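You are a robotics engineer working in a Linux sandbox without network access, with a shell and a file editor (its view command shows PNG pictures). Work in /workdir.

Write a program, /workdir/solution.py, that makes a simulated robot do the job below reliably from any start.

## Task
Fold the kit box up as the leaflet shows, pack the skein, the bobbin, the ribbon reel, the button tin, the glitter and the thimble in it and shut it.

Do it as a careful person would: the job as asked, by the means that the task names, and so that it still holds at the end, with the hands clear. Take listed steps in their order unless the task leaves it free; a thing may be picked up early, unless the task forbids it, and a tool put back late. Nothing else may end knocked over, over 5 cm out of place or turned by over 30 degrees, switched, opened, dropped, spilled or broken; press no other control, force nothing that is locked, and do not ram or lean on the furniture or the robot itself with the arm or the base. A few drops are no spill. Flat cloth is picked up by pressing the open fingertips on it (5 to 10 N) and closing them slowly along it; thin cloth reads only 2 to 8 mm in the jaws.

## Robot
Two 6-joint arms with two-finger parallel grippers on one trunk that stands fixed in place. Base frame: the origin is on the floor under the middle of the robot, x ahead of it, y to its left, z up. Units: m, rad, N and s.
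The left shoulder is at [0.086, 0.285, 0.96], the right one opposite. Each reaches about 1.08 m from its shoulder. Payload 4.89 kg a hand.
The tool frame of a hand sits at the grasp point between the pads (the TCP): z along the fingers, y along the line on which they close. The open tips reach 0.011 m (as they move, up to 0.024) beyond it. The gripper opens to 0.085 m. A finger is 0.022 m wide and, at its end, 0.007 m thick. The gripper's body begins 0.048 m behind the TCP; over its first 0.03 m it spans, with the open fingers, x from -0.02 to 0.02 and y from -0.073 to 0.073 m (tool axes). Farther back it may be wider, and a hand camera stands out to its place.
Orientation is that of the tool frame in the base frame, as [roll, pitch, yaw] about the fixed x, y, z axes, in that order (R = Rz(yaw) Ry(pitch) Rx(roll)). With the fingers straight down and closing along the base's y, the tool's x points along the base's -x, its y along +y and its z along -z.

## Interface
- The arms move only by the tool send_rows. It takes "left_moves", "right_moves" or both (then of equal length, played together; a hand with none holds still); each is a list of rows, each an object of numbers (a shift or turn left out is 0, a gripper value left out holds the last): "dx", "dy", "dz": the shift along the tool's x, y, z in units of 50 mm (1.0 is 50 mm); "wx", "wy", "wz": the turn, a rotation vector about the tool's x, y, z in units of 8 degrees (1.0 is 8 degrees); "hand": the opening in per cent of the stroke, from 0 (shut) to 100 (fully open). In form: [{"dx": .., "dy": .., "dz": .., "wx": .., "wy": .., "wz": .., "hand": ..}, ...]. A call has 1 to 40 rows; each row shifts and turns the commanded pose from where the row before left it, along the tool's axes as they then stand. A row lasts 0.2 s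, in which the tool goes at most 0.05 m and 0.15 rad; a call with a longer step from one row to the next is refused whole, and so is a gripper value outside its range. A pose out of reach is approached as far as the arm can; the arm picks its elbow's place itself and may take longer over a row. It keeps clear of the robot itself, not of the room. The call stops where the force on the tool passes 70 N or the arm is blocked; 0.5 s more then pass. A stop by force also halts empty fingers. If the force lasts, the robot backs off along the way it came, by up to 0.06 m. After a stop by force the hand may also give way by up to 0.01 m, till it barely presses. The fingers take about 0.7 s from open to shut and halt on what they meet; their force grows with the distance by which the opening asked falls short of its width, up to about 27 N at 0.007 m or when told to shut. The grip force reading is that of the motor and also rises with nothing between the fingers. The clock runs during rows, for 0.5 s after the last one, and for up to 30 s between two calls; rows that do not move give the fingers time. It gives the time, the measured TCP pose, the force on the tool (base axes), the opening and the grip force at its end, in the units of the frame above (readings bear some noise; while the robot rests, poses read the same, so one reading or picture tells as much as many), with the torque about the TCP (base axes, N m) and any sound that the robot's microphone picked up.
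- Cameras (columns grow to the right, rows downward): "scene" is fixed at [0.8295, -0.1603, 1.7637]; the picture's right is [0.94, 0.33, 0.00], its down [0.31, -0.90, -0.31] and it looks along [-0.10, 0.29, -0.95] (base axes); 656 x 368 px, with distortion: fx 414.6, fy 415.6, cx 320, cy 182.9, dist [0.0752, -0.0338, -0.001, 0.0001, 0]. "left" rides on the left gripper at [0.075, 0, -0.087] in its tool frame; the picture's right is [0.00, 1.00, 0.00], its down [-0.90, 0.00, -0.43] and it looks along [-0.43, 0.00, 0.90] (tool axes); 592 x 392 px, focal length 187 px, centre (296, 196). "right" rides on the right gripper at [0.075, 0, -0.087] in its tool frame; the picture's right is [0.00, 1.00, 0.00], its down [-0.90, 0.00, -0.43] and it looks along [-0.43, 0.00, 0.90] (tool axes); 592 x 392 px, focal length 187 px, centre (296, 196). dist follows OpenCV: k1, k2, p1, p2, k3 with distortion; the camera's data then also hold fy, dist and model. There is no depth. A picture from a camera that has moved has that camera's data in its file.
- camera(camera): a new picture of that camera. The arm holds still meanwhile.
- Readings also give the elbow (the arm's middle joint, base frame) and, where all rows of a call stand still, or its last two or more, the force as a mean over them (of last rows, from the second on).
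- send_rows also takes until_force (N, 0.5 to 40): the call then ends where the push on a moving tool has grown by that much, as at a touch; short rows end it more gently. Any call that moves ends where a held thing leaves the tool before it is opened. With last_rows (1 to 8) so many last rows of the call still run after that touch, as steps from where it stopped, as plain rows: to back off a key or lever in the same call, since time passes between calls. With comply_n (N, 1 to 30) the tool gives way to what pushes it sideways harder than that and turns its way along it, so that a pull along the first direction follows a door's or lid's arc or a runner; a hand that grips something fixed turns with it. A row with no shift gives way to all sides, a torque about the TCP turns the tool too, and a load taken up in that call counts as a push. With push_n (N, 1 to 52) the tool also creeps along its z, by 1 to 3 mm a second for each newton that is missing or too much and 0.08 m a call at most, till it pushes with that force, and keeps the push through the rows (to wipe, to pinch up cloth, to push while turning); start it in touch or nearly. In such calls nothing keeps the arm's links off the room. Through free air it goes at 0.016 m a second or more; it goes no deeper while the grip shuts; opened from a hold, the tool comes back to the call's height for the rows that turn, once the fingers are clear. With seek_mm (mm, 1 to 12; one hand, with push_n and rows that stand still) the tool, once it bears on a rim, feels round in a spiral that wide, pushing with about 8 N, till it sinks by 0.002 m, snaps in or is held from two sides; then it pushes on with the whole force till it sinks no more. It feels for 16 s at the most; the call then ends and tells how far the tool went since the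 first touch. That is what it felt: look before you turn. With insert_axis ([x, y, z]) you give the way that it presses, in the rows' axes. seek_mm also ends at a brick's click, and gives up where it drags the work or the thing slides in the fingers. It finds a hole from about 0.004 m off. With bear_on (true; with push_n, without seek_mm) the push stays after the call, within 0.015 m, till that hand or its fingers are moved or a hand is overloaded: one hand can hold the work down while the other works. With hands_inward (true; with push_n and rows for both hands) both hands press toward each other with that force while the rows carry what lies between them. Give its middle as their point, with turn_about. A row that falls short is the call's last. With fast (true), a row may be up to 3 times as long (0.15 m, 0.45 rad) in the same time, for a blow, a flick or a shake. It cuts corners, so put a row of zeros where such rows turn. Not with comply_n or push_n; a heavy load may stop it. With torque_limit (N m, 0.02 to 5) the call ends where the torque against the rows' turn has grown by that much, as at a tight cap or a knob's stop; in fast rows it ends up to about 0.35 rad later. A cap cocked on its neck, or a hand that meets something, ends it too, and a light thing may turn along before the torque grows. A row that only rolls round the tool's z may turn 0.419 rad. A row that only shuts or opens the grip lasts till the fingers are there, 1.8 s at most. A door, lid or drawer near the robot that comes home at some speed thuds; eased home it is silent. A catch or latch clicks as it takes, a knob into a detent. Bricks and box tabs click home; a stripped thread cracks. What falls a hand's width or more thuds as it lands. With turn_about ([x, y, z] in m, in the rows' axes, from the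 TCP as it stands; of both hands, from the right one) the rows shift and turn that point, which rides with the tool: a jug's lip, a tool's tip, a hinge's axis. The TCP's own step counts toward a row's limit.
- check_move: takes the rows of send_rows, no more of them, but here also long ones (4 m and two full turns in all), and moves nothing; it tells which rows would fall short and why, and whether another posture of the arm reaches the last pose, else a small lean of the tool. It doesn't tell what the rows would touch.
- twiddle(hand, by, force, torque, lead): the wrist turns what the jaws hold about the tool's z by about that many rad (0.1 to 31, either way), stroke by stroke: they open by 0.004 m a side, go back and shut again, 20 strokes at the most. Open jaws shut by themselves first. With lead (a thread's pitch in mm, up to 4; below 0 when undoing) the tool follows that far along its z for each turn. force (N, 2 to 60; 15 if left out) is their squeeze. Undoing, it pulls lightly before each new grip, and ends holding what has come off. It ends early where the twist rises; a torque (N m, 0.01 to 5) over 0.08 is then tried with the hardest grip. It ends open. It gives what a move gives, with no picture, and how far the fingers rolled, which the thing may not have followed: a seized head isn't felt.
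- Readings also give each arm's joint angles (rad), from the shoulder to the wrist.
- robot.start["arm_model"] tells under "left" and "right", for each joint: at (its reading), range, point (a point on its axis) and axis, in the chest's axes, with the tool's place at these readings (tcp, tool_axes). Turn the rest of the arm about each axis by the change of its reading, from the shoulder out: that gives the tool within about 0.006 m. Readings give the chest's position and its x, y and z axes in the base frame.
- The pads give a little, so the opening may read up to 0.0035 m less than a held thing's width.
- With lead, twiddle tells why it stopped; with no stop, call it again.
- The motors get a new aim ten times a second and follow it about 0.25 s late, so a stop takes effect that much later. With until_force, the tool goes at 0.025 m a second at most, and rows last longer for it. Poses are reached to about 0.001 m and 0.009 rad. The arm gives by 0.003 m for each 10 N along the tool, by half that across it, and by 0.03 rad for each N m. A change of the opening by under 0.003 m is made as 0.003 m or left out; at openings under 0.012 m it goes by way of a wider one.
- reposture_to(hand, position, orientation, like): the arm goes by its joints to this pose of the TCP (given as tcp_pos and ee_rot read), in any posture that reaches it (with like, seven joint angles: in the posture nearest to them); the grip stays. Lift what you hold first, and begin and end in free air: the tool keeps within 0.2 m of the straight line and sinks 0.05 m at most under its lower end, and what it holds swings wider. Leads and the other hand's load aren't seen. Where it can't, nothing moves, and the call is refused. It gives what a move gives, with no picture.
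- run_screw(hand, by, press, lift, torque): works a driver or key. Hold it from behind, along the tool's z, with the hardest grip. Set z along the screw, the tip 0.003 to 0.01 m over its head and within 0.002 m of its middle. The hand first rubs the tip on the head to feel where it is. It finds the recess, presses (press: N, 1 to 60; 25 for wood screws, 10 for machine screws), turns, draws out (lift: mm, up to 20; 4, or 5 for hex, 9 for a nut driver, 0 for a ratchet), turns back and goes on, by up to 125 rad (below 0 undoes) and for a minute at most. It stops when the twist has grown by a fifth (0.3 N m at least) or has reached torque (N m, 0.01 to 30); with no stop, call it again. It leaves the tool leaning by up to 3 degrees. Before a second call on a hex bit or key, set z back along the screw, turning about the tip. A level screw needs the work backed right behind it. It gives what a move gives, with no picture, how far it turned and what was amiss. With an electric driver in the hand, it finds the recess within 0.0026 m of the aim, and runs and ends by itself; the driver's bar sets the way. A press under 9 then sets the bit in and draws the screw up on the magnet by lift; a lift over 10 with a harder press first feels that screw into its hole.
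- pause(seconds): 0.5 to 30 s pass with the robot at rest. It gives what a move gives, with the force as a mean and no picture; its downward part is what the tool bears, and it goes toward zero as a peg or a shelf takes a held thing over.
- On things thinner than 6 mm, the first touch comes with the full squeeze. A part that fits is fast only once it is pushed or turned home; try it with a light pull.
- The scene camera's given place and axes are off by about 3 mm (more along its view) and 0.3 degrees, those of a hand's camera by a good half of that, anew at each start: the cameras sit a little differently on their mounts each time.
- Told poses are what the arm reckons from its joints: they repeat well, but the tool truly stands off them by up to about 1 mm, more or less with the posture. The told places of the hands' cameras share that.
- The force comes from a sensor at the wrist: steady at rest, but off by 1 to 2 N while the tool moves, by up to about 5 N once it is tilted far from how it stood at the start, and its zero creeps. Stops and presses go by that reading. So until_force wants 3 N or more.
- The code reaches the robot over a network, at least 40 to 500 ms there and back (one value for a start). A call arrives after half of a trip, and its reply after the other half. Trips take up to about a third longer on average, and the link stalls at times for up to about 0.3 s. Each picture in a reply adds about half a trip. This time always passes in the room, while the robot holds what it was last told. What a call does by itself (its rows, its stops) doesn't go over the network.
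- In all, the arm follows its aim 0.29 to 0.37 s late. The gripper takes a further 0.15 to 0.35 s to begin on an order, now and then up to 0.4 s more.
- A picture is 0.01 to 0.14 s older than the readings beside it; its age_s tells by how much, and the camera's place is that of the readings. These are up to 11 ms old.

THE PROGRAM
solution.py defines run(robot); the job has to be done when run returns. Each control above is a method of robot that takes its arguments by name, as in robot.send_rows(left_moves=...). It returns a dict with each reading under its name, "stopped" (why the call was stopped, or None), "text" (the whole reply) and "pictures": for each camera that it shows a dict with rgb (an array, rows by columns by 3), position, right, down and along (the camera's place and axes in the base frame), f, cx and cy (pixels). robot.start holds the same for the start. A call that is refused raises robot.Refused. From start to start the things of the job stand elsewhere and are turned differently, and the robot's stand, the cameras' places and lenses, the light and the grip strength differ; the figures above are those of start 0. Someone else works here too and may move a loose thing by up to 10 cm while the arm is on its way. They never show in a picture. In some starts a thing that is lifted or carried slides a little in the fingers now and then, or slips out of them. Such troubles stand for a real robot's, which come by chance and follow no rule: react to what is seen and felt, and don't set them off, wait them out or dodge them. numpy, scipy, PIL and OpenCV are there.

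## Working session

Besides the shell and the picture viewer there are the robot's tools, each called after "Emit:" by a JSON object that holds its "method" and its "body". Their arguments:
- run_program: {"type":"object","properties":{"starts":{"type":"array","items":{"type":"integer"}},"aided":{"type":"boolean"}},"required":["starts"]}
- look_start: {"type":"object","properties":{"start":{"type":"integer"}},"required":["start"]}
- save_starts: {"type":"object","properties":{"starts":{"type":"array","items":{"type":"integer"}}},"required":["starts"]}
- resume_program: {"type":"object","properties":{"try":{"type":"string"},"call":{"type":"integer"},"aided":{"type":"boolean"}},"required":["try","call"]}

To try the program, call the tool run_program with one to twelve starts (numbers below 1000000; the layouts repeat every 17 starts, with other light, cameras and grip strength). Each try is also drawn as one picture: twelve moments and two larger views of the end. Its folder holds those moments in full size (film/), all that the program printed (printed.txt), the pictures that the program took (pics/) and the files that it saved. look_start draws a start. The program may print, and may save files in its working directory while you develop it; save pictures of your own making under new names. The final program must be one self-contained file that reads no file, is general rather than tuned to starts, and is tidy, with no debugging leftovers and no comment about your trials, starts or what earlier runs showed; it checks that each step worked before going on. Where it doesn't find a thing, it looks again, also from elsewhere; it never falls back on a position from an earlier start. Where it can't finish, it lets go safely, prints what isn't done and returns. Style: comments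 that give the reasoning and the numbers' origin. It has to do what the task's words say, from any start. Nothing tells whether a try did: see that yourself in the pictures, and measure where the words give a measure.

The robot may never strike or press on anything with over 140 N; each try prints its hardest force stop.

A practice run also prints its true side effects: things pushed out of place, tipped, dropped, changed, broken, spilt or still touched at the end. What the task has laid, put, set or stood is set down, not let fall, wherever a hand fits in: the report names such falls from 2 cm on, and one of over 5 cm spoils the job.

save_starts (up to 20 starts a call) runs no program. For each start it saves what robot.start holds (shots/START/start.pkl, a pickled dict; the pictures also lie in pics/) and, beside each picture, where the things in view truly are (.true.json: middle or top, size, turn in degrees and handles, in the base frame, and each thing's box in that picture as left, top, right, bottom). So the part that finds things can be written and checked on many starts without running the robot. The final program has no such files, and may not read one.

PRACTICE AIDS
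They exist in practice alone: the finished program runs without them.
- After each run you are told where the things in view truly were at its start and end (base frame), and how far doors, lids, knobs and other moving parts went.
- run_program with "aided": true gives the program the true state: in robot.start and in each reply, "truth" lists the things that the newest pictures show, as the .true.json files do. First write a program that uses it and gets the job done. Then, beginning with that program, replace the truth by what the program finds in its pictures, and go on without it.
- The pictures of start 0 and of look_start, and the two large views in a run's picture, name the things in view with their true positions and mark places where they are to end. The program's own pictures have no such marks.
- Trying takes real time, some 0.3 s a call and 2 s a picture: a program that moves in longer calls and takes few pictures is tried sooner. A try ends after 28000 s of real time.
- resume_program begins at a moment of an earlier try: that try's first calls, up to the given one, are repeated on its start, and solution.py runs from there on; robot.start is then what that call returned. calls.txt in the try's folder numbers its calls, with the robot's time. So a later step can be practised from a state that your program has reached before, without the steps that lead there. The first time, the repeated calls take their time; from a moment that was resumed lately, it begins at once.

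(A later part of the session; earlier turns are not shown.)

View /workdir/tmp/a.png

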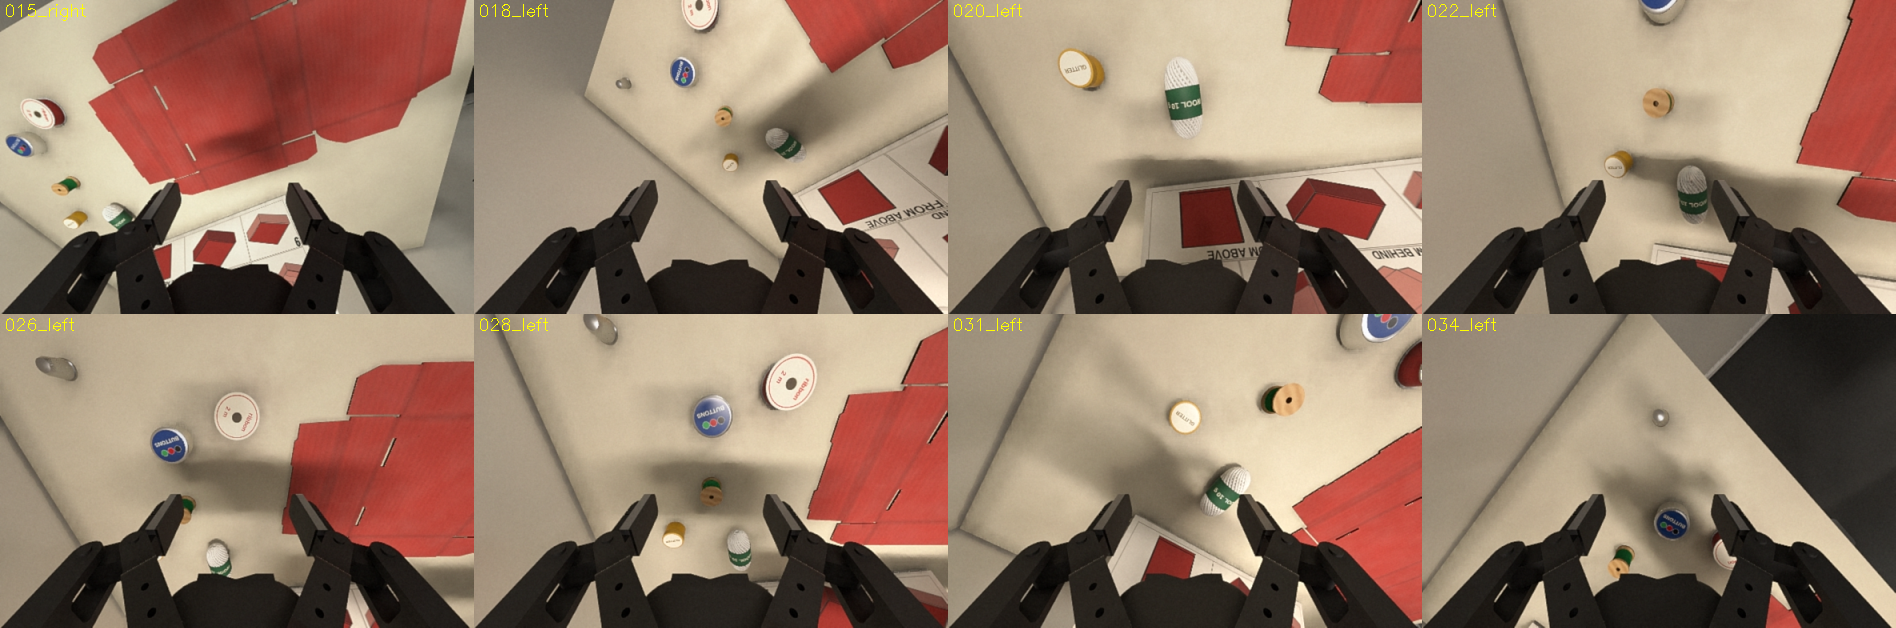

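```bash
cd /workdir && cat src/a_head.py src/b_box.py src/c_arm.py
```

```text
"""Fold a flat card kit box, pack six craft things in it and shut it.

The job, in the leaflet's order: sides, ears, front wall rolled over into its slots, lid wings
and tuck flap, back wall, the six things, lid.  One hand pins the card while the other bends it.

Every step is written once, as a script of tool poses.  The script is first rehearsed on a model
of the arms and the room, for each way of sharing it between the hands; the best way is played,
and a picture then tells whether the step took.

Lengths are in mm, angles in degrees and forces in N.  Poses are 4 x 4 matrices in the robot's
base frame.  The box has its own frame: the origin is on the table under the middle of its floor,
u runs to the front wall, v to the left of u and z up.
"""
import copy
import itertools
import math

import cv2
import numpy as np
from scipy.spatial.transform import Rotation

LEFT, RIGHT = 'left', 'right'
OTHER = {LEFT: RIGHT, RIGHT: LEFT}


class Trouble(Exception):
    """A step did not go as it should; the text says how."""


class NoWay(Trouble):
    """The arms cannot make a move, or not without hitting something."""


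# ---------------------------------------------------------------------------------------------
# Geometry
# ---------------------------------------------------------------------------------------------

def vec(*values):
    return np.array(values, float)


UP = vec(0, 0, 1)


def sin(degrees):
    return math.sin(math.radians(degrees))


def cos(degrees):
    return math.cos(math.radians(degrees))


def wrap(degrees):
    return (degrees + 180) % 360 - 180


def heading(degrees):
    return vec(cos(degrees), sin(degrees), 0)


def azimuth(direction):
    return math.degrees(math.atan2(direction[1], direction[0]))


def norm(vectors):
    return np.linalg.norm(vectors, axis=-1)


def dot(a, b):
    return (a * b).sum(-1)


def turn(axis, degrees):
    """Rotation about a unit axis (Rodrigues' formula)."""
    x, y, z = axis
    k = np.array([[0, -z, y], [z, 0, -x], [-y, x, 0]])
    return np.eye(3) + sin(degrees) * k + (1 - cos(degrees)) * k @ k


def frame(origin, axes=np.eye(3)):
    pose = np.eye(4)
    pose[:3, :3], pose[:3, 3] = axes, origin
    return pose


def level(origin, yaw):
    return frame(origin, turn(UP, yaw))


def invert(pose):
    return frame(-pose[:3, 3] @ pose[:3, :3], pose[:3, :3].T)


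def carry(pose, points):
    """Points given in a pose's own frame, as seen from outside it."""
    return np.asarray(points, float) @ pose[:3, :3].T + pose[:3, 3]


def shifted(pose, shift):
    return frame(pose[:3, 3] + shift, pose[:3, :3])


def apart(a, b):
    """Distance and angle between two poses."""
    cosine = (np.trace(a[:3, :3].T @ b[:3, :3]) - 1) / 2
    return norm(a[:3, 3] - b[:3, 3]), math.degrees(math.acos(np.clip(cosine, -1, 1)))


def between(a, b, count):
    """`count` poses in even steps from a (left out) to b."""
    share = np.arange(1, count + 1)[:, None] / count
    twist = Rotation.from_matrix(a[:3, :3].T @ b[:3, :3]).as_rotvec()
    poses = np.tile(np.eye(4), (count, 1, 1))
    poses[:, :3, :3] = a[:3, :3] @ Rotation.from_rotvec(share * twist).as_matrix()
    poses[:, :3, 3] = a[:3, 3] + share * (b[:3, 3] - a[:3, 3])
    return poses


def span(first, last, step):
    """Even steps of at most `step` from first to last, both included."""
    return np.linspace(first, last, max(1, math.ceil(abs(last - first) / step)) + 1)


def tool(camera, lean_to=0, lean=0):
    """Tool axes: fingers down, the camera toward one azimuth, the wrist leaning toward another."""
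    x = heading(camera)
    return turn(heading(lean_to + 90), lean) @ np.column_stack([x, np.cross(-UP, x), -UP])


class Solid:
    """A block with half sizes `half`, grown sideways by `radius` (so also a standing cylinder)."""

    def __init__(self, pose, half, radius=0):
        self.inverse, self.half, self.radius = invert(pose), vec(*half), radius

    def distance(self, points):
        out = np.maximum(np.abs(carry(self.inverse, points)) - self.half, 0)
        side = np.maximum(np.hypot(out[..., 0], out[..., 1]) - self.radius, 0)
        return np.hypot(side, out[..., 2])


# ---------------------------------------------------------------------------------------------
# The box
# ---------------------------------------------------------------------------------------------

# The blank's sizes, measured on pictures of it lying flat.
CARD = 3.0                  # thickness; the creases hinge at half of it
HALF_U, HALF_V = 86.5, 91.5  # the floor, from its middle to the creases
WALL = 51.5                 # front and back wall, crease to crease
SIDE = 50.7                 # side wall, crease to free edge
INNER = 47.5                # inner front wall, crease to free edge
LID = 163.0                 # lid, crease to crease
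FLAP = 42.5                 # tuck flap and lid wings, crease to free edge


def both_halves(half):
    return half + [(u, -v) for u, v in reversed(half)]


def blank_panels():
    """For each panel: its parent, a point of its crease, the way away from it, its outline."""
    panels = {'floor': (None, (0, 0), (0, 0), both_halves([(-86.5, 91.5), (86.5, 91.5)]))}
    for s, hand in ((-1, RIGHT), (1, LEFT)):
        side = [(-83, 91.5), (83, 91.5), (83, 142.2), (-83, 142.2)]
        panels[f'{hand} side'] = ('floor', (0, s * 91.5), (0, s), [(u, s * v) for u, v in side])
        ear = [(83, 94), (142, 94), (142, 130), (123, 140), (83, 140)]
        for e, end in ((1, 'front'), (-1, 'back')):
            panels[f'{hand} {end} ear'] = (f'{hand} side', (e * 83, s * 117), (e, 0),
                                           [(e * u, s * v) for u, v in ear])
    inner = [(144.5, 88), (192, 85), (192, 66), (195, 66), (195, 34), (192, 34)]
    panels.update({
        'front wall': ('floor', (86.5, 0), (1, 0), both_halves([(86.5, 91), (138, 91)])),
        'wall top': ('front wall', (138, 0), (1, 0), both_halves([(138, 88), (144.5, 88)])),
        'inner wall': ('wall top', (144.5, 0), (1, 0), both_halves(inner)),
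        'back wall': ('floor', (-86.5, 0), (-1, 0), both_halves([(-138, 91), (-86.5, 91)])),
        'lid': ('back wall', (-138, 0), (-1, 0), both_halves([(-301, 87), (-138, 87)])),
        'flap': ('lid', (-301, 0), (-1, 0), both_halves([(-343.5, 70), (-301, 82)])),
    })
    wing = [(-293, 87), (-145, 87), (-150, 101), (-160, 114), (-174, 124), (-190, 129.5),
            (-277, 129.5)]
    for s, hand in ((-1, RIGHT), (1, LEFT)):
        panels[f'{hand} wing'] = ('lid', (-235, s * 87), (0, s), [(u, s * v) for u, v in wing])
    return {name: (parent, vec(*crease, CARD / 2), vec(*out, 0), np.array(outline, float))
            for name, (parent, crease, out, outline) in panels.items()}


PANELS = blank_panels()


class Box:
    """Where the box is and how far each crease is bent (0 flat, 90 square)."""

    def __init__(self, origin, yaw):
        self.origin, self.yaw = vec(*origin), yaw
        self.angle = dict.fromkeys(PANELS, 0.0)

    def bent(self, angles):
        box = copy.deepcopy(self)
        box.angle.update(angles)
        return box

    @property
    def frame(self):
        return level(self.origin, self.yaw)

    def panel_frames(self):
        """For each panel, the pose that takes its place in the flat blank to where it is now."""
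        frames = {}
        for name, (parent, crease, out, _) in PANELS.items():
            axes = turn((out[1], -out[0], 0), self.angle[name])
            fold = frame(crease - axes @ crease, axes)
            frames[name] = frames[parent] @ fold if parent else self.frame
        return frames

    def corners(self):
        return {name: carry(pose, np.insert(PANELS[name][3], 2, CARD / 2, axis=1))
                for name, pose in self.panel_frames().items()}

    def solids(self):
        """The panels that stand up from the table, as obstacles."""
        solids = []
        for name, pose in self.panel_frames().items():
            if pose[2, 2] < cos(4) or pose[2, 3] > self.origin[2] + CARD:
                low, high = PANELS[name][3].min(0), PANELS[name][3].max(0)
                middle = frame(vec(*(low + high) / 2, CARD / 2))
                solids.append(Solid(pose @ middle, (*(high - low) / 2, CARD / 2)))
        return solids

    def pose(self, point, axes, spot=None):
        """The tool pose that puts a spot of the hand (the shut tips) at a point of this frame."""
        return self.frame @ frame(point - axes @ (TIP if spot is None else spot), axes)


def swung(crease, out, radius, angle, above=0, up=UP):
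    """The point of a panel bent by `angle` that lies `radius` from its crease and `above` its
    middle plane (positive on the inner face)."""
    along, normal = out * cos(angle) + up * sin(angle), up * cos(angle) - out * sin(angle)
    return crease + radius * along + above * normal


# ---------------------------------------------------------------------------------------------
# The arms: inverse kinematics, and a body of spheres to keep them off things
# ---------------------------------------------------------------------------------------------

# From the arm_model that the robot gives; the left arm is the right one's mirror image.
SHOULDER = vec(60, -420, 960)
UPPER_ARM, FOREARM, WRIST_LINK, WRIST_OFFSET, WRIST_TO_TCP = 425, 392, 100, 134, 242
JOINT_LOW = vec(-2.967, -1.658, 0.035, -1.152, -2.967, -3.054)
JOINT_HIGH = vec(2.967, 1.955, 2.862, 4.765, 2.967, 3.054)
# Kept free at the joint stops (rad); most at the elbow, which gets slow and soft near straight.
JOINT_SPARE = vec(0.1, 0.1, 0.15, 0.1, 0.1, 0.1)

STROKE = 85                 # the jaws' full opening
TIP = vec(0, 0, 24)         # the shut tips' end, in the tool frame
PAD_X, PAD_Y = 11, 7.5      # half the shut tips' width and thickness


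def reach(opening):
    """How far the tips stand beyond the TCP: they swing on links 57.5 long."""
    return 24 - 57.2 + np.sqrt(57.5 ** 2 - (opening / 2 - 5.5) ** 2)


class Posture:
    """The joint angles and link places of an arm, elbow up, for a row of tool poses."""

    def __init__(self, side, poses):
        self.poses = poses = np.reshape(poses, (-1, 4, 4))
        self.mirror = mirror = vec(1, -1 if side == LEFT else 1, 1)
        x, z = poses[:, :3, 0] * mirror, poses[:, :3, 2] * mirror
        centre = poses[:, :3, 3] * mirror - WRIST_TO_TCP * z - SHOULDER
        spread = np.maximum(norm(centre[:, :2]), WRIST_OFFSET)
        pan = np.arctan2(centre[:, 1], centre[:, 0]) - np.arcsin(WRIST_OFFSET / spread)
        ahead = np.column_stack([np.cos(pan), np.sin(pan), 0 * pan])
        self.across = np.column_stack([-ahead[:, 1], ahead[:, 0], 0 * pan])
        link = np.cross(z, self.across)
        sine = np.maximum(norm(link), 1e-6)
        self.link = link = link / sine[:, None]
        self.wrist = centre - WRIST_LINK * link - WRIST_OFFSET * self.across
        far, high = dot(self.wrist, ahead), self.wrist[:, 2]
        cosine = (far ** 2 + high ** 2 - UPPER_ARM ** 2 - FOREARM ** 2) / (2 * UPPER_ARM * FOREARM)
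        bend = np.arccos(np.clip(cosine, -1, 1))
        lift = np.arctan2(far, high) - np.arctan2(FOREARM * np.sin(bend),
                                                  UPPER_ARM + FOREARM * np.cos(bend))
        self.elbow = UPPER_ARM * (ahead * np.sin(lift)[:, None] + UP * np.cos(lift)[:, None])
        self.joints = np.column_stack([
            pan, lift, bend, lift + bend + np.arctan2(link[:, 2], dot(link, ahead)),
            np.arctan2(sine, dot(z, self.across)),
            np.arctan2(dot(np.cross(x, link), z), -dot(link, x))])
        room = np.minimum(self.joints - JOINT_LOW, JOINT_HIGH - self.joints)
        self.spare = (room / JOINT_SPARE).min(1)    # 1 or more where all joints have their spare

    def smooth(self):
        """False where the last joint would have to pass its stop from one pose to the next."""
        return np.abs(np.diff(self.joints[:, 5])).max(initial=0) < math.pi

    def rolled_to(self, roll):
        """The same poses, turned about the fingers till the last joint reads `roll`."""
        by = (roll - self.joints[:, 5]) * self.mirror[1]
        poses = self.poses.copy()
        poses[:, :3, :3] = poses[:, :3, :3] @ Rotation.from_rotvec(by[:, None] * UP).as_matrix()
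        return poses

    def spheres(self, opening):
        """Centres (pose, sphere, 3) of the spheres of the hand and then of the links."""
        hand = hand_spheres(np.broadcast_to(opening, len(self.poses)))
        hand = hand @ self.poses[:, :3, :3].transpose(0, 2, 1) + self.poses[:, None, :3, 3]
        parts = np.stack([self.elbow, self.wrist, self.across, self.link], axis=1)
        links = (LINK_SPHERES[:, :4] @ parts + SHOULDER) * self.mirror
        return np.concatenate([hand, links], axis=1)


def finger_spheres():
    """Spheres of both fingers, from the gripper's outline: x, y, z and radius when shut, and the
    share of the tips' motion that each one follows."""
    rows = [(5.5, 3, 18, 6.5, 1), (5.5, 3, 7, 6.5, 1), (5.5, 3.5, -6, 7.5, 1),   # pad
            (4, 12, -23, 12, 1),                                                 # its carrier
            (6, 31, -38, 13, 0.75), (6, 48, -56, 14, 0.35), (0, 46, -74, 18, 0.2),  # outer link
            (10, 12, -40, 11, 0.5)]                                              # inner link
    return np.array([(x * i, y * j, z, r, share) for x, y, z, r, share in rows
                     for i in ((1, -1) if x else (1,)) for j in (1, -1)], float)


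FINGER_SPHERES = finger_spheres()
# Palm, body and wrist along the tool's z, then the camera and its bracket.
BODY_SPHERES = np.array([(0, -20, -70, 24), (0, 20, -70, 24), (0, 0, -102, 42), (0, 0, -135, 42),
                         (0, 0, -170, 43), (0, 0, -205, 43), (0, 0, -255, 45),
                         (50, 0, -112, 24), (80, -8, -102, 24), (80, 8, -102, 24)], float)
# Shares of (elbow, wrist, across, wrist link) that lead from the shoulder to each centre, and
# its radius: shoulder, upper arm, elbow, forearm, and the two wrist housings.
LINK_SPHERES = np.array(
    [(0, 0, 0, 0, 75), (0, 0, 150, 0, 68)]
    + [(s, 0, 138, 0, 55) for s in (0.2, 0.4, 0.6, 0.8)]
    + [(1, 0, across, 0, 64) for across in (20, 85, 150)]
    + [(1 - s, s, 7, 0, 45) for s in np.linspace(0.15, 0.88, 7)]
    + [(0, 1, across, 0, 45) for across in (-10, 40, 85)]
    + [(0, 1, 134, along, 45) for along in (-10, 45, 105)], float)
RADII = np.concatenate([FINGER_SPHERES[:, 3], BODY_SPHERES[:, 3], LINK_SPHERES[:, 4]])
PADS = 16                                           # the first so many spheres: pads and carriers
HAND = len(FINGER_SPHERES) + len(BODY_SPHERES)      # the first so many: the whole hand


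def hand_spheres(openings):
    """Centres of the hand's spheres in the tool frame, for each opening."""
    fingers = np.tile(FINGER_SPHERES[:, :3], (len(openings), 1, 1))
    follows = FINGER_SPHERES[:, 4]
    fingers[..., 1] += np.sign(FINGER_SPHERES[:, 1]) * follows * openings[:, None] / 2
    fingers[..., 2] += follows * (reach(openings)[:, None] - TIP[2])
    return np.concatenate([fingers, np.tile(BODY_SPHERES[:, :3], (len(openings), 1, 1))], axis=1)


def sphere_gaps(a, a_radii, b, b_radii):
    """Gaps (pose, sphere of a, sphere of b) between two sets of spheres."""
    squares = dot(a, a)[..., None] + dot(b, b)[..., None, :] - 2 * a @ np.swapaxes(b, -1, -2)
    return np.sqrt(np.maximum(squares, 0)) - a_radii[:, None] - b_radii
```

```bash
cd /workdir && cat src/d_hands.py src/h_plan.py
```

```text
# ---------------------------------------------------------------------------------------------
# The room and the moves in it
# ---------------------------------------------------------------------------------------------

TABLE_SIZE = vec(900, 700)
LEAFLET_SIZE, LEAFLET_LEAN = vec(420, 297), 28      # an A3 board, leaning back on a strut
PLATE = Solid(frame(vec(0, 0, 750)), (150, 520, 50))  # what the arms stand on


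class Room:
    """What is known to stand where."""

    def __init__(self):
        self.top = 740.0        # a usual table height; pictures and then a touch correct it
        self.table = None       # frame at its near right corner, x along its right edge
        self.leaflet = None     # frame at the middle of its foot, x along the foot
        self.box = None
        self.things = {}

    def board(self):
        """The leaflet's face: x along its foot and y up its slope."""
        return self.leaflet @ frame(vec(0, 0, 0), turn((1, 0, 0), 90 - LEAFLET_LEAN))

    def fixed_solids(self):
        solids = [PLATE]
        if self.table is not None:
            # The table stands in a corner, with walls behind its far and its left edge.
            length, width = TABLE_SIZE
            solids += [Solid(self.table @ frame(vec(length + 520, 0, 0)), (500, 2000, 2000)),
                       Solid(self.table @ frame(vec(0, width + 520, 0)), (2000, 500, 2000))]
        if self.leaflet is None:
            # Till the leaflet is found, it might stand anywhere.
            return solids + [Solid(frame(vec(1200, 0, self.top)), (950, 2000, 270))]
        # Grown by 6, as its place is known less well than that of the box.
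        width, height = LEAFLET_SIZE / 2
        return solids + [
            Solid(self.board() @ frame(vec(0, height, -3)), (width + 6, height + 6, 8)),
            Solid(self.leaflet @ frame(vec(0, 160, 125)), (width + 6, 45, 130))]

    def gap(self, spheres, touch=False, shapes=None):
        """The least gap between an arm and the room, for each pose.

        With `touch` the pads may meet the table and the box, and a gap to these counts fourfold:
        a hand at work on them is always near.  `shapes` are the states of the box to keep clear
        of, if not the present one.
        """
        near = spheres[..., 2] - self.top
        for box in [self.box] if shapes is None else shapes:
            for solid in box.solids() if box else ():
                near = np.minimum(near, solid.distance(spheres))
        gaps = near - RADII
        if touch:
            gaps[:, :PADS] = np.inf
            gaps *= 4
        for solid in self.fixed_solids():
            gaps = np.minimum(gaps, solid.distance(spheres) - RADII)
        gaps = gaps.min(1)
        for thing in self.things.values():
            gaps = np.minimum(gaps, (thing.solid().distance(spheres[:, :HAND]) - RADII[:HAND]).min(1))
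        return gaps


def gap_between(one, other, hands=True):
    """The least gap between two arms; without `hands`, hand against hand is left out."""
    gaps = sphere_gaps(one, RADII, other, RADII)
    if not hands:
        gaps[..., :HAND, :HAND] = np.inf
    return gaps.min((-1, -2))


def own_gap(spheres):
    """The least gap between a hand and its own arm, from the shoulder to the forearm."""
    arm = slice(HAND, -6)
    return sphere_gaps(spheres[:, :HAND], RADII[:HAND], spheres[:, arm], RADII[arm]).min((1, 2))


class Hands:
    """Both hands in a rehearsal: moves are only checked, and the least gap is kept.

    A track is a list of poses, or of (pose, opening) where the jaws are to move as well.
    """

    live = False
    ROW_TURN = 8        # just under the 0.15 rad that a row may turn
    CHECK_STEP = 15     # poses are checked this far apart; less than a finger is wide

    def __init__(self, room, pose, opening):
        self.room, self.pose, self.opening = room, dict(pose), dict(opening)
        self.least, self.spare, self.swept, self.first = np.inf, np.inf, [], {}

    def spheres(self, side):
        return Posture(side, self.pose[side]).spheres(self.opening[side])

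    def steps(self, tracks, step):
        """Cut tracks into steps of equal number: {side: (poses, openings)}."""
        out = {side: ([self.pose[side]], [self.opening[side]]) for side in tracks}
        for ways in zip(*tracks.values()):
            ways = [way if isinstance(way, tuple) else (way, out[side][1][-1])
                    for side, way in zip(tracks, ways)]
            sizes = [apart(out[side][0][-1], pose) for side, (pose, _) in zip(tracks, ways)]
            count = max(math.ceil(max(far / step, angle / self.ROW_TURN, 1) - 1e-6)
                        for far, angle in sizes)
            for side, (pose, opening) in zip(tracks, ways):
                out[side][0].extend(between(out[side][0][-1], pose, count))
                out[side][1].extend([opening] * count)
        return {side: (np.array(poses), np.array(openings, float))
                for side, (poses, openings) in out.items()}

    def move(self, tracks, step=30, touch=False, shapes=None, close=False, **options):
        """Move along tracks by `step` a row.  `touch` and `shapes` are as in Room.gap; `close`
        marks work where the hands are nearer to each other than their spheres can tell."""
        bodies = {}
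        for side, (poses, openings) in self.steps(tracks, self.CHECK_STEP).items():
            posture = Posture(side, poses)
            self.spare = min(self.spare, posture.spare.min())
            if self.spare < 1 or not posture.smooth():
                raise NoWay(f'out of the {side} arm\'s reach')
            bodies[side] = spheres = posture.spheres(openings)
            self.least = min(self.least, self.room.gap(spheres, touch, shapes).min(),
                             own_gap(spheres).min())
            self.pose[side], self.opening[side] = poses[-1], openings[-1]
            self.swept.append(spheres)
        if len(self.pose) == 2:
            left, right = (bodies[s] if s in bodies else self.spheres(s) for s in (LEFT, RIGHT))
            self.least = min(self.least, gap_between(left, right, not close).min())
        if self.least < 0:
            raise NoWay('something is in the way')

    def go(self, side, *track, **how):
        self.move({side: track}, **how)

    def nudge(self, side, shift, **how):
        self.go(side, shifted(self.pose[side], shift), **how)

    def grip(self, side, opening, **how):
        self.go(side, (self.pose[side], opening), touch=True, **how)

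    def travel(self, goals, **how):
        """Bring hands through free air to {side: (pose, opening)}."""
        for side, (pose, opening) in goals.items():
            self.pose[side], self.opening[side] = pose, opening
            self.first.setdefault(side, (pose, opening))
        self.move({side: [goal] for side, goal in goals.items()}, **how)

    def wait(self, seconds):
        """Stand still; nothing to rehearse."""

    def press(self, side, direction, force, within):
        """Go on or back along `direction` till the hand pushes with `force`; nothing to rehearse."""

    def route(self, side, goal, opening):
        """Poses that lead through free air to `goal`, or None.

        Place, lean and the last joint's angle are blended, so the hand turns the way round that
        does not meet that joint's stop.  Tried in turn: straight there; up, over and down; and
        the same by way of a chance point.
        """
        ends = Posture(side, [self.pose[side], goal])
        first, last = ends.poses[:, :3, 3]
        widest, other = max(opening, self.opening[side]), self.spheres(OTHER[side])
        twist = math.degrees(abs(ends.joints[1, 5] - ends.joints[0, 5]))
        twist += math.degrees(math.acos(min(1, ends.poses[0, :3, 2] @ goal[:3, 2])))

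        def gaps(posture):
            spheres = posture.spheres(widest)
            return np.min([self.room.gap(spheres), gap_between(spheres, other), own_gap(spheres)], 0)

        def through(knots):
            # The hand turns on the middle legs only, and the way is cut finely enough to check.
            run = np.cumsum([0, *norm(np.diff(knots[1:-1], axis=0)) + 1e-3])
            turned = np.concatenate([[0], run / run[-1], [1]])
            cost = np.maximum(norm(np.diff(knots, axis=0)) / 20, np.diff(turned) * twist / 5)
            cost = np.cumsum([0, *cost + 1e-3])
            at = span(0, cost[-1], 1)
            share = np.interp(at, cost, turned)[:, None]
            z = (1 - share) * ends.poses[0, :3, 2] + share * goal[:3, 2]
            z /= norm(z)[:, None]
            y = np.cross(z, (1, 0, 0))
            y /= norm(y)[:, None]
            poses = np.tile(np.eye(4), (len(at), 1, 1))
            poses[:, :3, :3] = np.stack([np.cross(y, z), y, z], axis=-1)
            poses[:, :3, 3] = np.column_stack([np.interp(at, cost, k) for k in knots.T])
            return Posture(side, poses).rolled_to(np.interp(share[:, 0], (0, 1), ends.joints[:, 5]))

        chance, at_ends, best = np.random.default_rng(0), gaps(ends), (-6, None)
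        for attempt in range(250 if at_ends[1] > -3 else 0):
            rise = (0, 0, 60, 130, 220)[attempt] if attempt < 5 else chance.uniform(0, 300)
            height = max(first[2], last[2]) + rise
            knots = [first, vec(*first[:2], height), vec(*last[:2], height), last]
            if attempt == 0:
                knots = [first, first, last, last]
            elif attempt >= 5:
                knots[1][2], knots[2][2] = chance.uniform((first[2], last[2]), height + 1)
                knots.insert(2, (knots[1] + knots[2]) / 2 + chance.normal(0, (170, 170, 50)))
            posture = Posture(side, through(np.array(knots)))
            if posture.spare.min() < min(1, ends.spare.min()) - 0.2:
                continue
            # 25 free on the way; near an end that has less, the gap only has to grow.
            places = posture.poses[:, :3, 3]
            need = np.minimum(at_ends[0] + norm(places - first) / 6,
                              at_ends[1] + norm(places - last) / 6).clip(max=25)
            short = (gaps(posture) - need).min()
            if short > best[0]:
                best = short, posture.poses
            if short > -2 or attempt > 60 and best[1] is not None:
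                break
        return best[1]


class RealHands(Hands):
    """Both hands of the robot."""

    live = True
    STIFFNESS = 2.8     # N for each mm that the tool is held back from its aim

    def __init__(self, robot, room):
        self.robot, self.reply = robot, robot.start
        super().__init__(room, {side: self.measured(side) for side in OTHER},
                         {side: self.width(side) for side in OTHER})
        self.zero = {side: vec(*self.reply[f'{side}_ft_force']) for side in OTHER}
        self.sounds = ''

    def measured(self, side):
        axes = Rotation.from_euler('xyz', self.reply[f'{side}_ee_rot']).as_matrix()
        return frame(1000 * vec(*self.reply[f'{side}_tcp_pos']), axes)

    def width(self, side):
        return min(1000 * self.reply[f'{side}_width'], STROKE)

    def force(self, side):
        return vec(*self.reply[f'{side}_ft_force']) - self.zero[side]

    def call(self, control, **arguments):
        try:
            reply = getattr(self.robot, control)(**arguments)
        except self.robot.Refused as refusal:
            raise Trouble(f'the robot refused a call: {refusal}') from None
        self.sounds += ''.join(line for line in reply['text'].splitlines() if 'heard' in line)
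        if control != 'camera':     # that one brings no readings
            self.reply = reply
        return reply

    def wait(self, seconds):
        self.call('pause', seconds=seconds)

    def move(self, tracks, step=30, touch=False, shapes=None, close=False, **options):
        steps, rows = self.steps(tracks, step), {}
        for side, (poses, openings) in steps.items():
            posture = Posture(side, poses)
            if posture.spare[1:].min() < min(0.2, posture.spare[0]) or not posture.smooth():
                raise NoWay(f'out of the {side} arm\'s reach')
            rows[side] = []
            for i in range(1, len(poses)):
                change = invert(poses[i - 1]) @ poses[i]
                twist = Rotation.from_matrix(change[:3, :3]).as_rotvec(degrees=True)
                row = dict(zip(('dx', 'dy', 'dz', 'wx', 'wy', 'wz'),
                               [*(change[:3, 3] / 50).tolist(), *(twist / 8).tolist()]))
                if openings[i] != openings[i - 1]:
                    row['hand'] = float(np.clip(100 * openings[i] / STROKE, 0, 100))
                rows[side].append(row)
        count = len(poses) - 1
        for first in range(0, count, 40):
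            last = min(first + 40, count)
            self.call('send_rows', **{f'{side}_moves': rows[side][first:last] for side in rows},
                      **options)
            for side, (poses, openings) in steps.items():
                self.pose[side], self.opening[side] = poses[last], openings[last]
            if self.reply['stopped']:
                # After a stop the robot aims at where it stands.
                self.pose.update({side: self.measured(side) for side in steps})
                if 'until_force' in options:
                    return
                raise Trouble(f'a move was stopped: {self.reply["stopped"]}')

    def press(self, side, direction, force, within):
        for _ in range(3):
            missing = force + self.force(side) @ direction
            if abs(missing) < 0.15 * force or within <= 0:
                break
            further = np.clip(missing / self.STIFFNESS, -6, min(within, 6))
            self.nudge(side, further * direction, step=4)
            within -= further
        if -self.force(side) @ direction < 0.4 * force:
            raise Trouble(f'the {side} hand met nothing where it was to push')

    def travel(self, goals, **how):
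        # One hand after the other; if each is in the other's way, both first go home.
        for order in itertools.permutations(goals):
            trial, routes = Hands(self.room, self.pose, self.opening), {}
            for side in order:
                routes[side] = trial.route(side, *goals[side])
                if routes[side] is None:
                    break
                trial.pose[side], trial.opening[side] = goals[side]
            else:
                for side in order:
                    self.follow(side, routes[side], goals[side][1])
                return
        homes = {side: (self.home(side), self.opening[side]) for side in goals}
        if all(apart(self.pose[side], homes[side][0])[0] < 5 for side in goals):
            raise NoWay('no free way for the arms')
        self.travel(homes)
        self.travel(goals)

    def home(self, side):
        """High in front of the arm's own shoulder, above all that stands on the table."""
        y = SHOULDER[1] if side == RIGHT else -SHOULDER[1]
        return frame(vec(420, y, self.room.top + 360), tool(180))

    def follow(self, side, poses, opening):
        """Play a finely cut route in rows of nearly full length, and check where it ended."""
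        cost = np.cumsum([0] + [max(far / 44, angle / (self.ROW_TURN - 0.7)) + 1e-6 for far, angle
                                in map(apart, poses[:-1], poses[1:])])
        track = []
        for at in span(0, cost[-1], 1)[1:-1]:
            i = np.searchsorted(cost, at) - 1
            fine = between(poses[i], poses[i + 1], 20)
            track.append(fine[min(19, int(20 * (at - cost[i]) / (cost[i + 1] - cost[i])))])
        if cost[-1] > 0.01 or opening != self.opening[side]:
            # The last row stands still, so that the arm has settled for a picture.
            self.go(side, *[(pose, opening) for pose in track + [poses[-1]] * 2], step=49)
        for patience in (True, False):
            far, angle = apart(self.measured(side), self.pose[side])
            if far < 1 and angle < 0.6:
                break
            if patience:
                self.wait(0.5)
            else:
                self.pose[side] = self.measured(side)
                if far > 15 or angle > 6:
                    raise Trouble(f'the {side} arm did not get where it was sent')
                self.go(side, poses[-1], poses[-1])
        self.zero[side] = vec(*self.reply[f'{side}_ft_force'])


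# ---------------------------------------------------------------------------------------------
# Choosing how to do a step
# ---------------------------------------------------------------------------------------------

CAMERA = vec(75, 0, -87)    # where a hand's camera sits, in the tool frame
# Standard errors of a camera's place and turn on its mount, from the robot's description.
MOUNT_DOUBT = vec(2, 2, 3, 0.25, 0.25, 0.25)


class Stand:
    """A place for the hand that does not act: it travels to `above` and goes on to `pose`."""

    def __init__(self, cost, pose, above=None):
        self.cost, self.pose, self.above = cost, pose, pose if above is None else above


class Job:
    """The robot, what it knows of the room, and the means to plan a step."""

    def __init__(self, robot):
        self.room = Room()
        self.hands = RealHands(robot, self.room)
        self.mounts = {camera: np.zeros(6) for camera in (LEFT, RIGHT, 'scene')}

    @property
    def box(self):
        return self.room.box

    def pictures_in(self, reply):
        arms = [Posture(side, self.hands.measured(side)).spheres(self.hands.width(side))
                for side in OTHER]
        return [Picture(shot, camera, arms, self.mounts) for camera, shot in reply['pictures'].items()]

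    def picture(self, camera):
        pictures = self.pictures_in(self.hands.call('camera', camera=camera))
        return next(picture for picture in pictures if picture.camera == camera)

    def rehearse(self, script, arguments, sides=OTHER):
        """Play a script on the model, with these hands only.  Returns them, or None if it fails."""
        trial = copy.copy(self)
        trial.room = copy.copy(self.room)
        trial.room.box, trial.room.things = copy.deepcopy(self.box), dict(self.room.things)
        trial.hands = Hands(trial.room, {side: self.hands.pose[side] for side in sides},
                            {side: self.hands.opening[side] for side in sides})
        try:
            script(trial, *arguments)
        except NoWay:
            return None
        return trial.hands

    def plan(self, script, variants, stands=None, shapes=None):
        """The cheapest way to do a step: (cost, arguments, rehearsal, stand), or None.

        `variants` are (cost, arguments) for the script.  With `stands`, the first argument is the
        one hand that the script moves, and stands(side) lists places for the other; `shapes` are
        then the states of the box that it must keep clear of.
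        """
        def risk(gap, spare):
            # Gaps under 25 and joints near their stops cost extra, on the scale of the variants.
            return np.where((gap < 0) | (spare < 1), np.inf,
                            (np.clip(25 - gap, 0, 25) / 8) ** 2 + 2 * np.clip(2 - spare, 0, 1))

        best, rated = (np.inf,), {}
        for cost, arguments in sorted(variants, key=lambda variant: variant[0]):
            if cost >= best[0]:
                break
            trial = self.rehearse(script, arguments, arguments[:1] if stands else OTHER)
            if trial is None:
                continue
            cost += risk(trial.least, trial.spare)
            if not stands:
                best = min(best, (cost, arguments, trial, None), key=lambda way: way[0])
                continue
            other = OTHER[arguments[0]]
            if other not in rated:
                places = stands(other)
                posture = Posture(other, [[stand.above, stand.pose] for stand in places])
                spheres = posture.spheres(0)
                gaps = np.minimum(self.room.gap(spheres, True, shapes), own_gap(spheres))
                costs = [stand.cost for stand in places] + risk(
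                    gaps.reshape(-1, 2).min(1), posture.spare.reshape(-1, 2).min(1))
                rated[other] = [(costs[i], places[i], spheres[2 * i:2 * i + 2]) for i in costs.argsort()]
            swept = np.concatenate(trial.swept)
            for more, stand, spheres in rated[other]:
                if cost + more >= best[0]:
                    break
                # A few poses of the acting hand rule out most places quickly.
                if cost + more + risk(gap_between(swept[::10], spheres[1]).min(), 2) < best[0]:
                    gap = min(gap_between(swept, spheres[1]).min(), gap_between(swept[0], spheres[0]))
                    best = min(best, (cost + more + risk(gap, 2), arguments, trial, stand),
                               key=lambda way: way[0])
        return best if best[0] < np.inf else None

    def parking(self, side):
        """Places in the air for an idle hand: where it is, or high up on its own side."""
        here, outward = self.hands.pose[side], 1 if side == LEFT else -1
        stands = [Stand(0, here)] if self.room.gap(self.hands.spheres(side))[0] > 25 else []
        for x, y in itertools.product((300, 450, 600), (100, 250, 400, 550)):
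            place = vec(x, outward * y, self.room.top + 340)
            posture = Posture(side, frame(place, tool(180)))
            pose = posture.rolled_to(Posture(side, here).joints[:, 5].clip(-2.5, 2.5))[0]
            stands.append(Stand(1 + norm(place - here[:3, 3]) / 400, pose))
        return stands

    def effort(self, side, axes, place):
        """A small cost for the way from where a hand is to a place and turn."""
        rolls = Posture(side, [self.hands.pose[side], frame(place, axes)]).joints[:, 5]
        return abs(rolls[1] - rolls[0]) / 6 + norm(place - self.hands.pose[side][:3, 3]) / 1000

    def begin(self, way):
        """Bring both hands to where a planned step starts."""
        _, arguments, trial, stand = way
        goals = dict(trial.first)
        if stand is not None:
            other = OTHER[arguments[0]]
            pinning = stand.above is not stand.pose
            goals[other] = stand.above, 0 if pinning else self.hands.opening[other]
        self.hands.travel(goals)

    def view(self, target, distance, sides=OTHER, cameras=range(0, 360, 45)):
        """A picture of a point from about straight above, by a hand whose camera stands toward
        one of these azimuths.  Returns None if no hand gets there."""
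        # This line of sight passes through the part of the picture that the fingers leave free.
        spot = CAMERA + distance * vec(-0.1, 0, 1)

        def look_from(job, side, axes):
            job.hands.travel({side: (frame(target - axes @ spot, axes), STROKE)})

        variants = []
        for side, camera, lean in itertools.product(sides, cameras, (0, 15, 30, 45)):
            axes = tool(camera, azimuth(self.hands.home(side)[:3, 3] * (0, 1, 0) - target), lean)
            variants.append((lean / 8 + self.effort(side, axes, target - axes @ spot), (side, axes)))
        way = self.plan(look_from, variants, self.parking)
        if way is None:
            return None
        self.begin(way)
        return self.picture(way[1][0])
```

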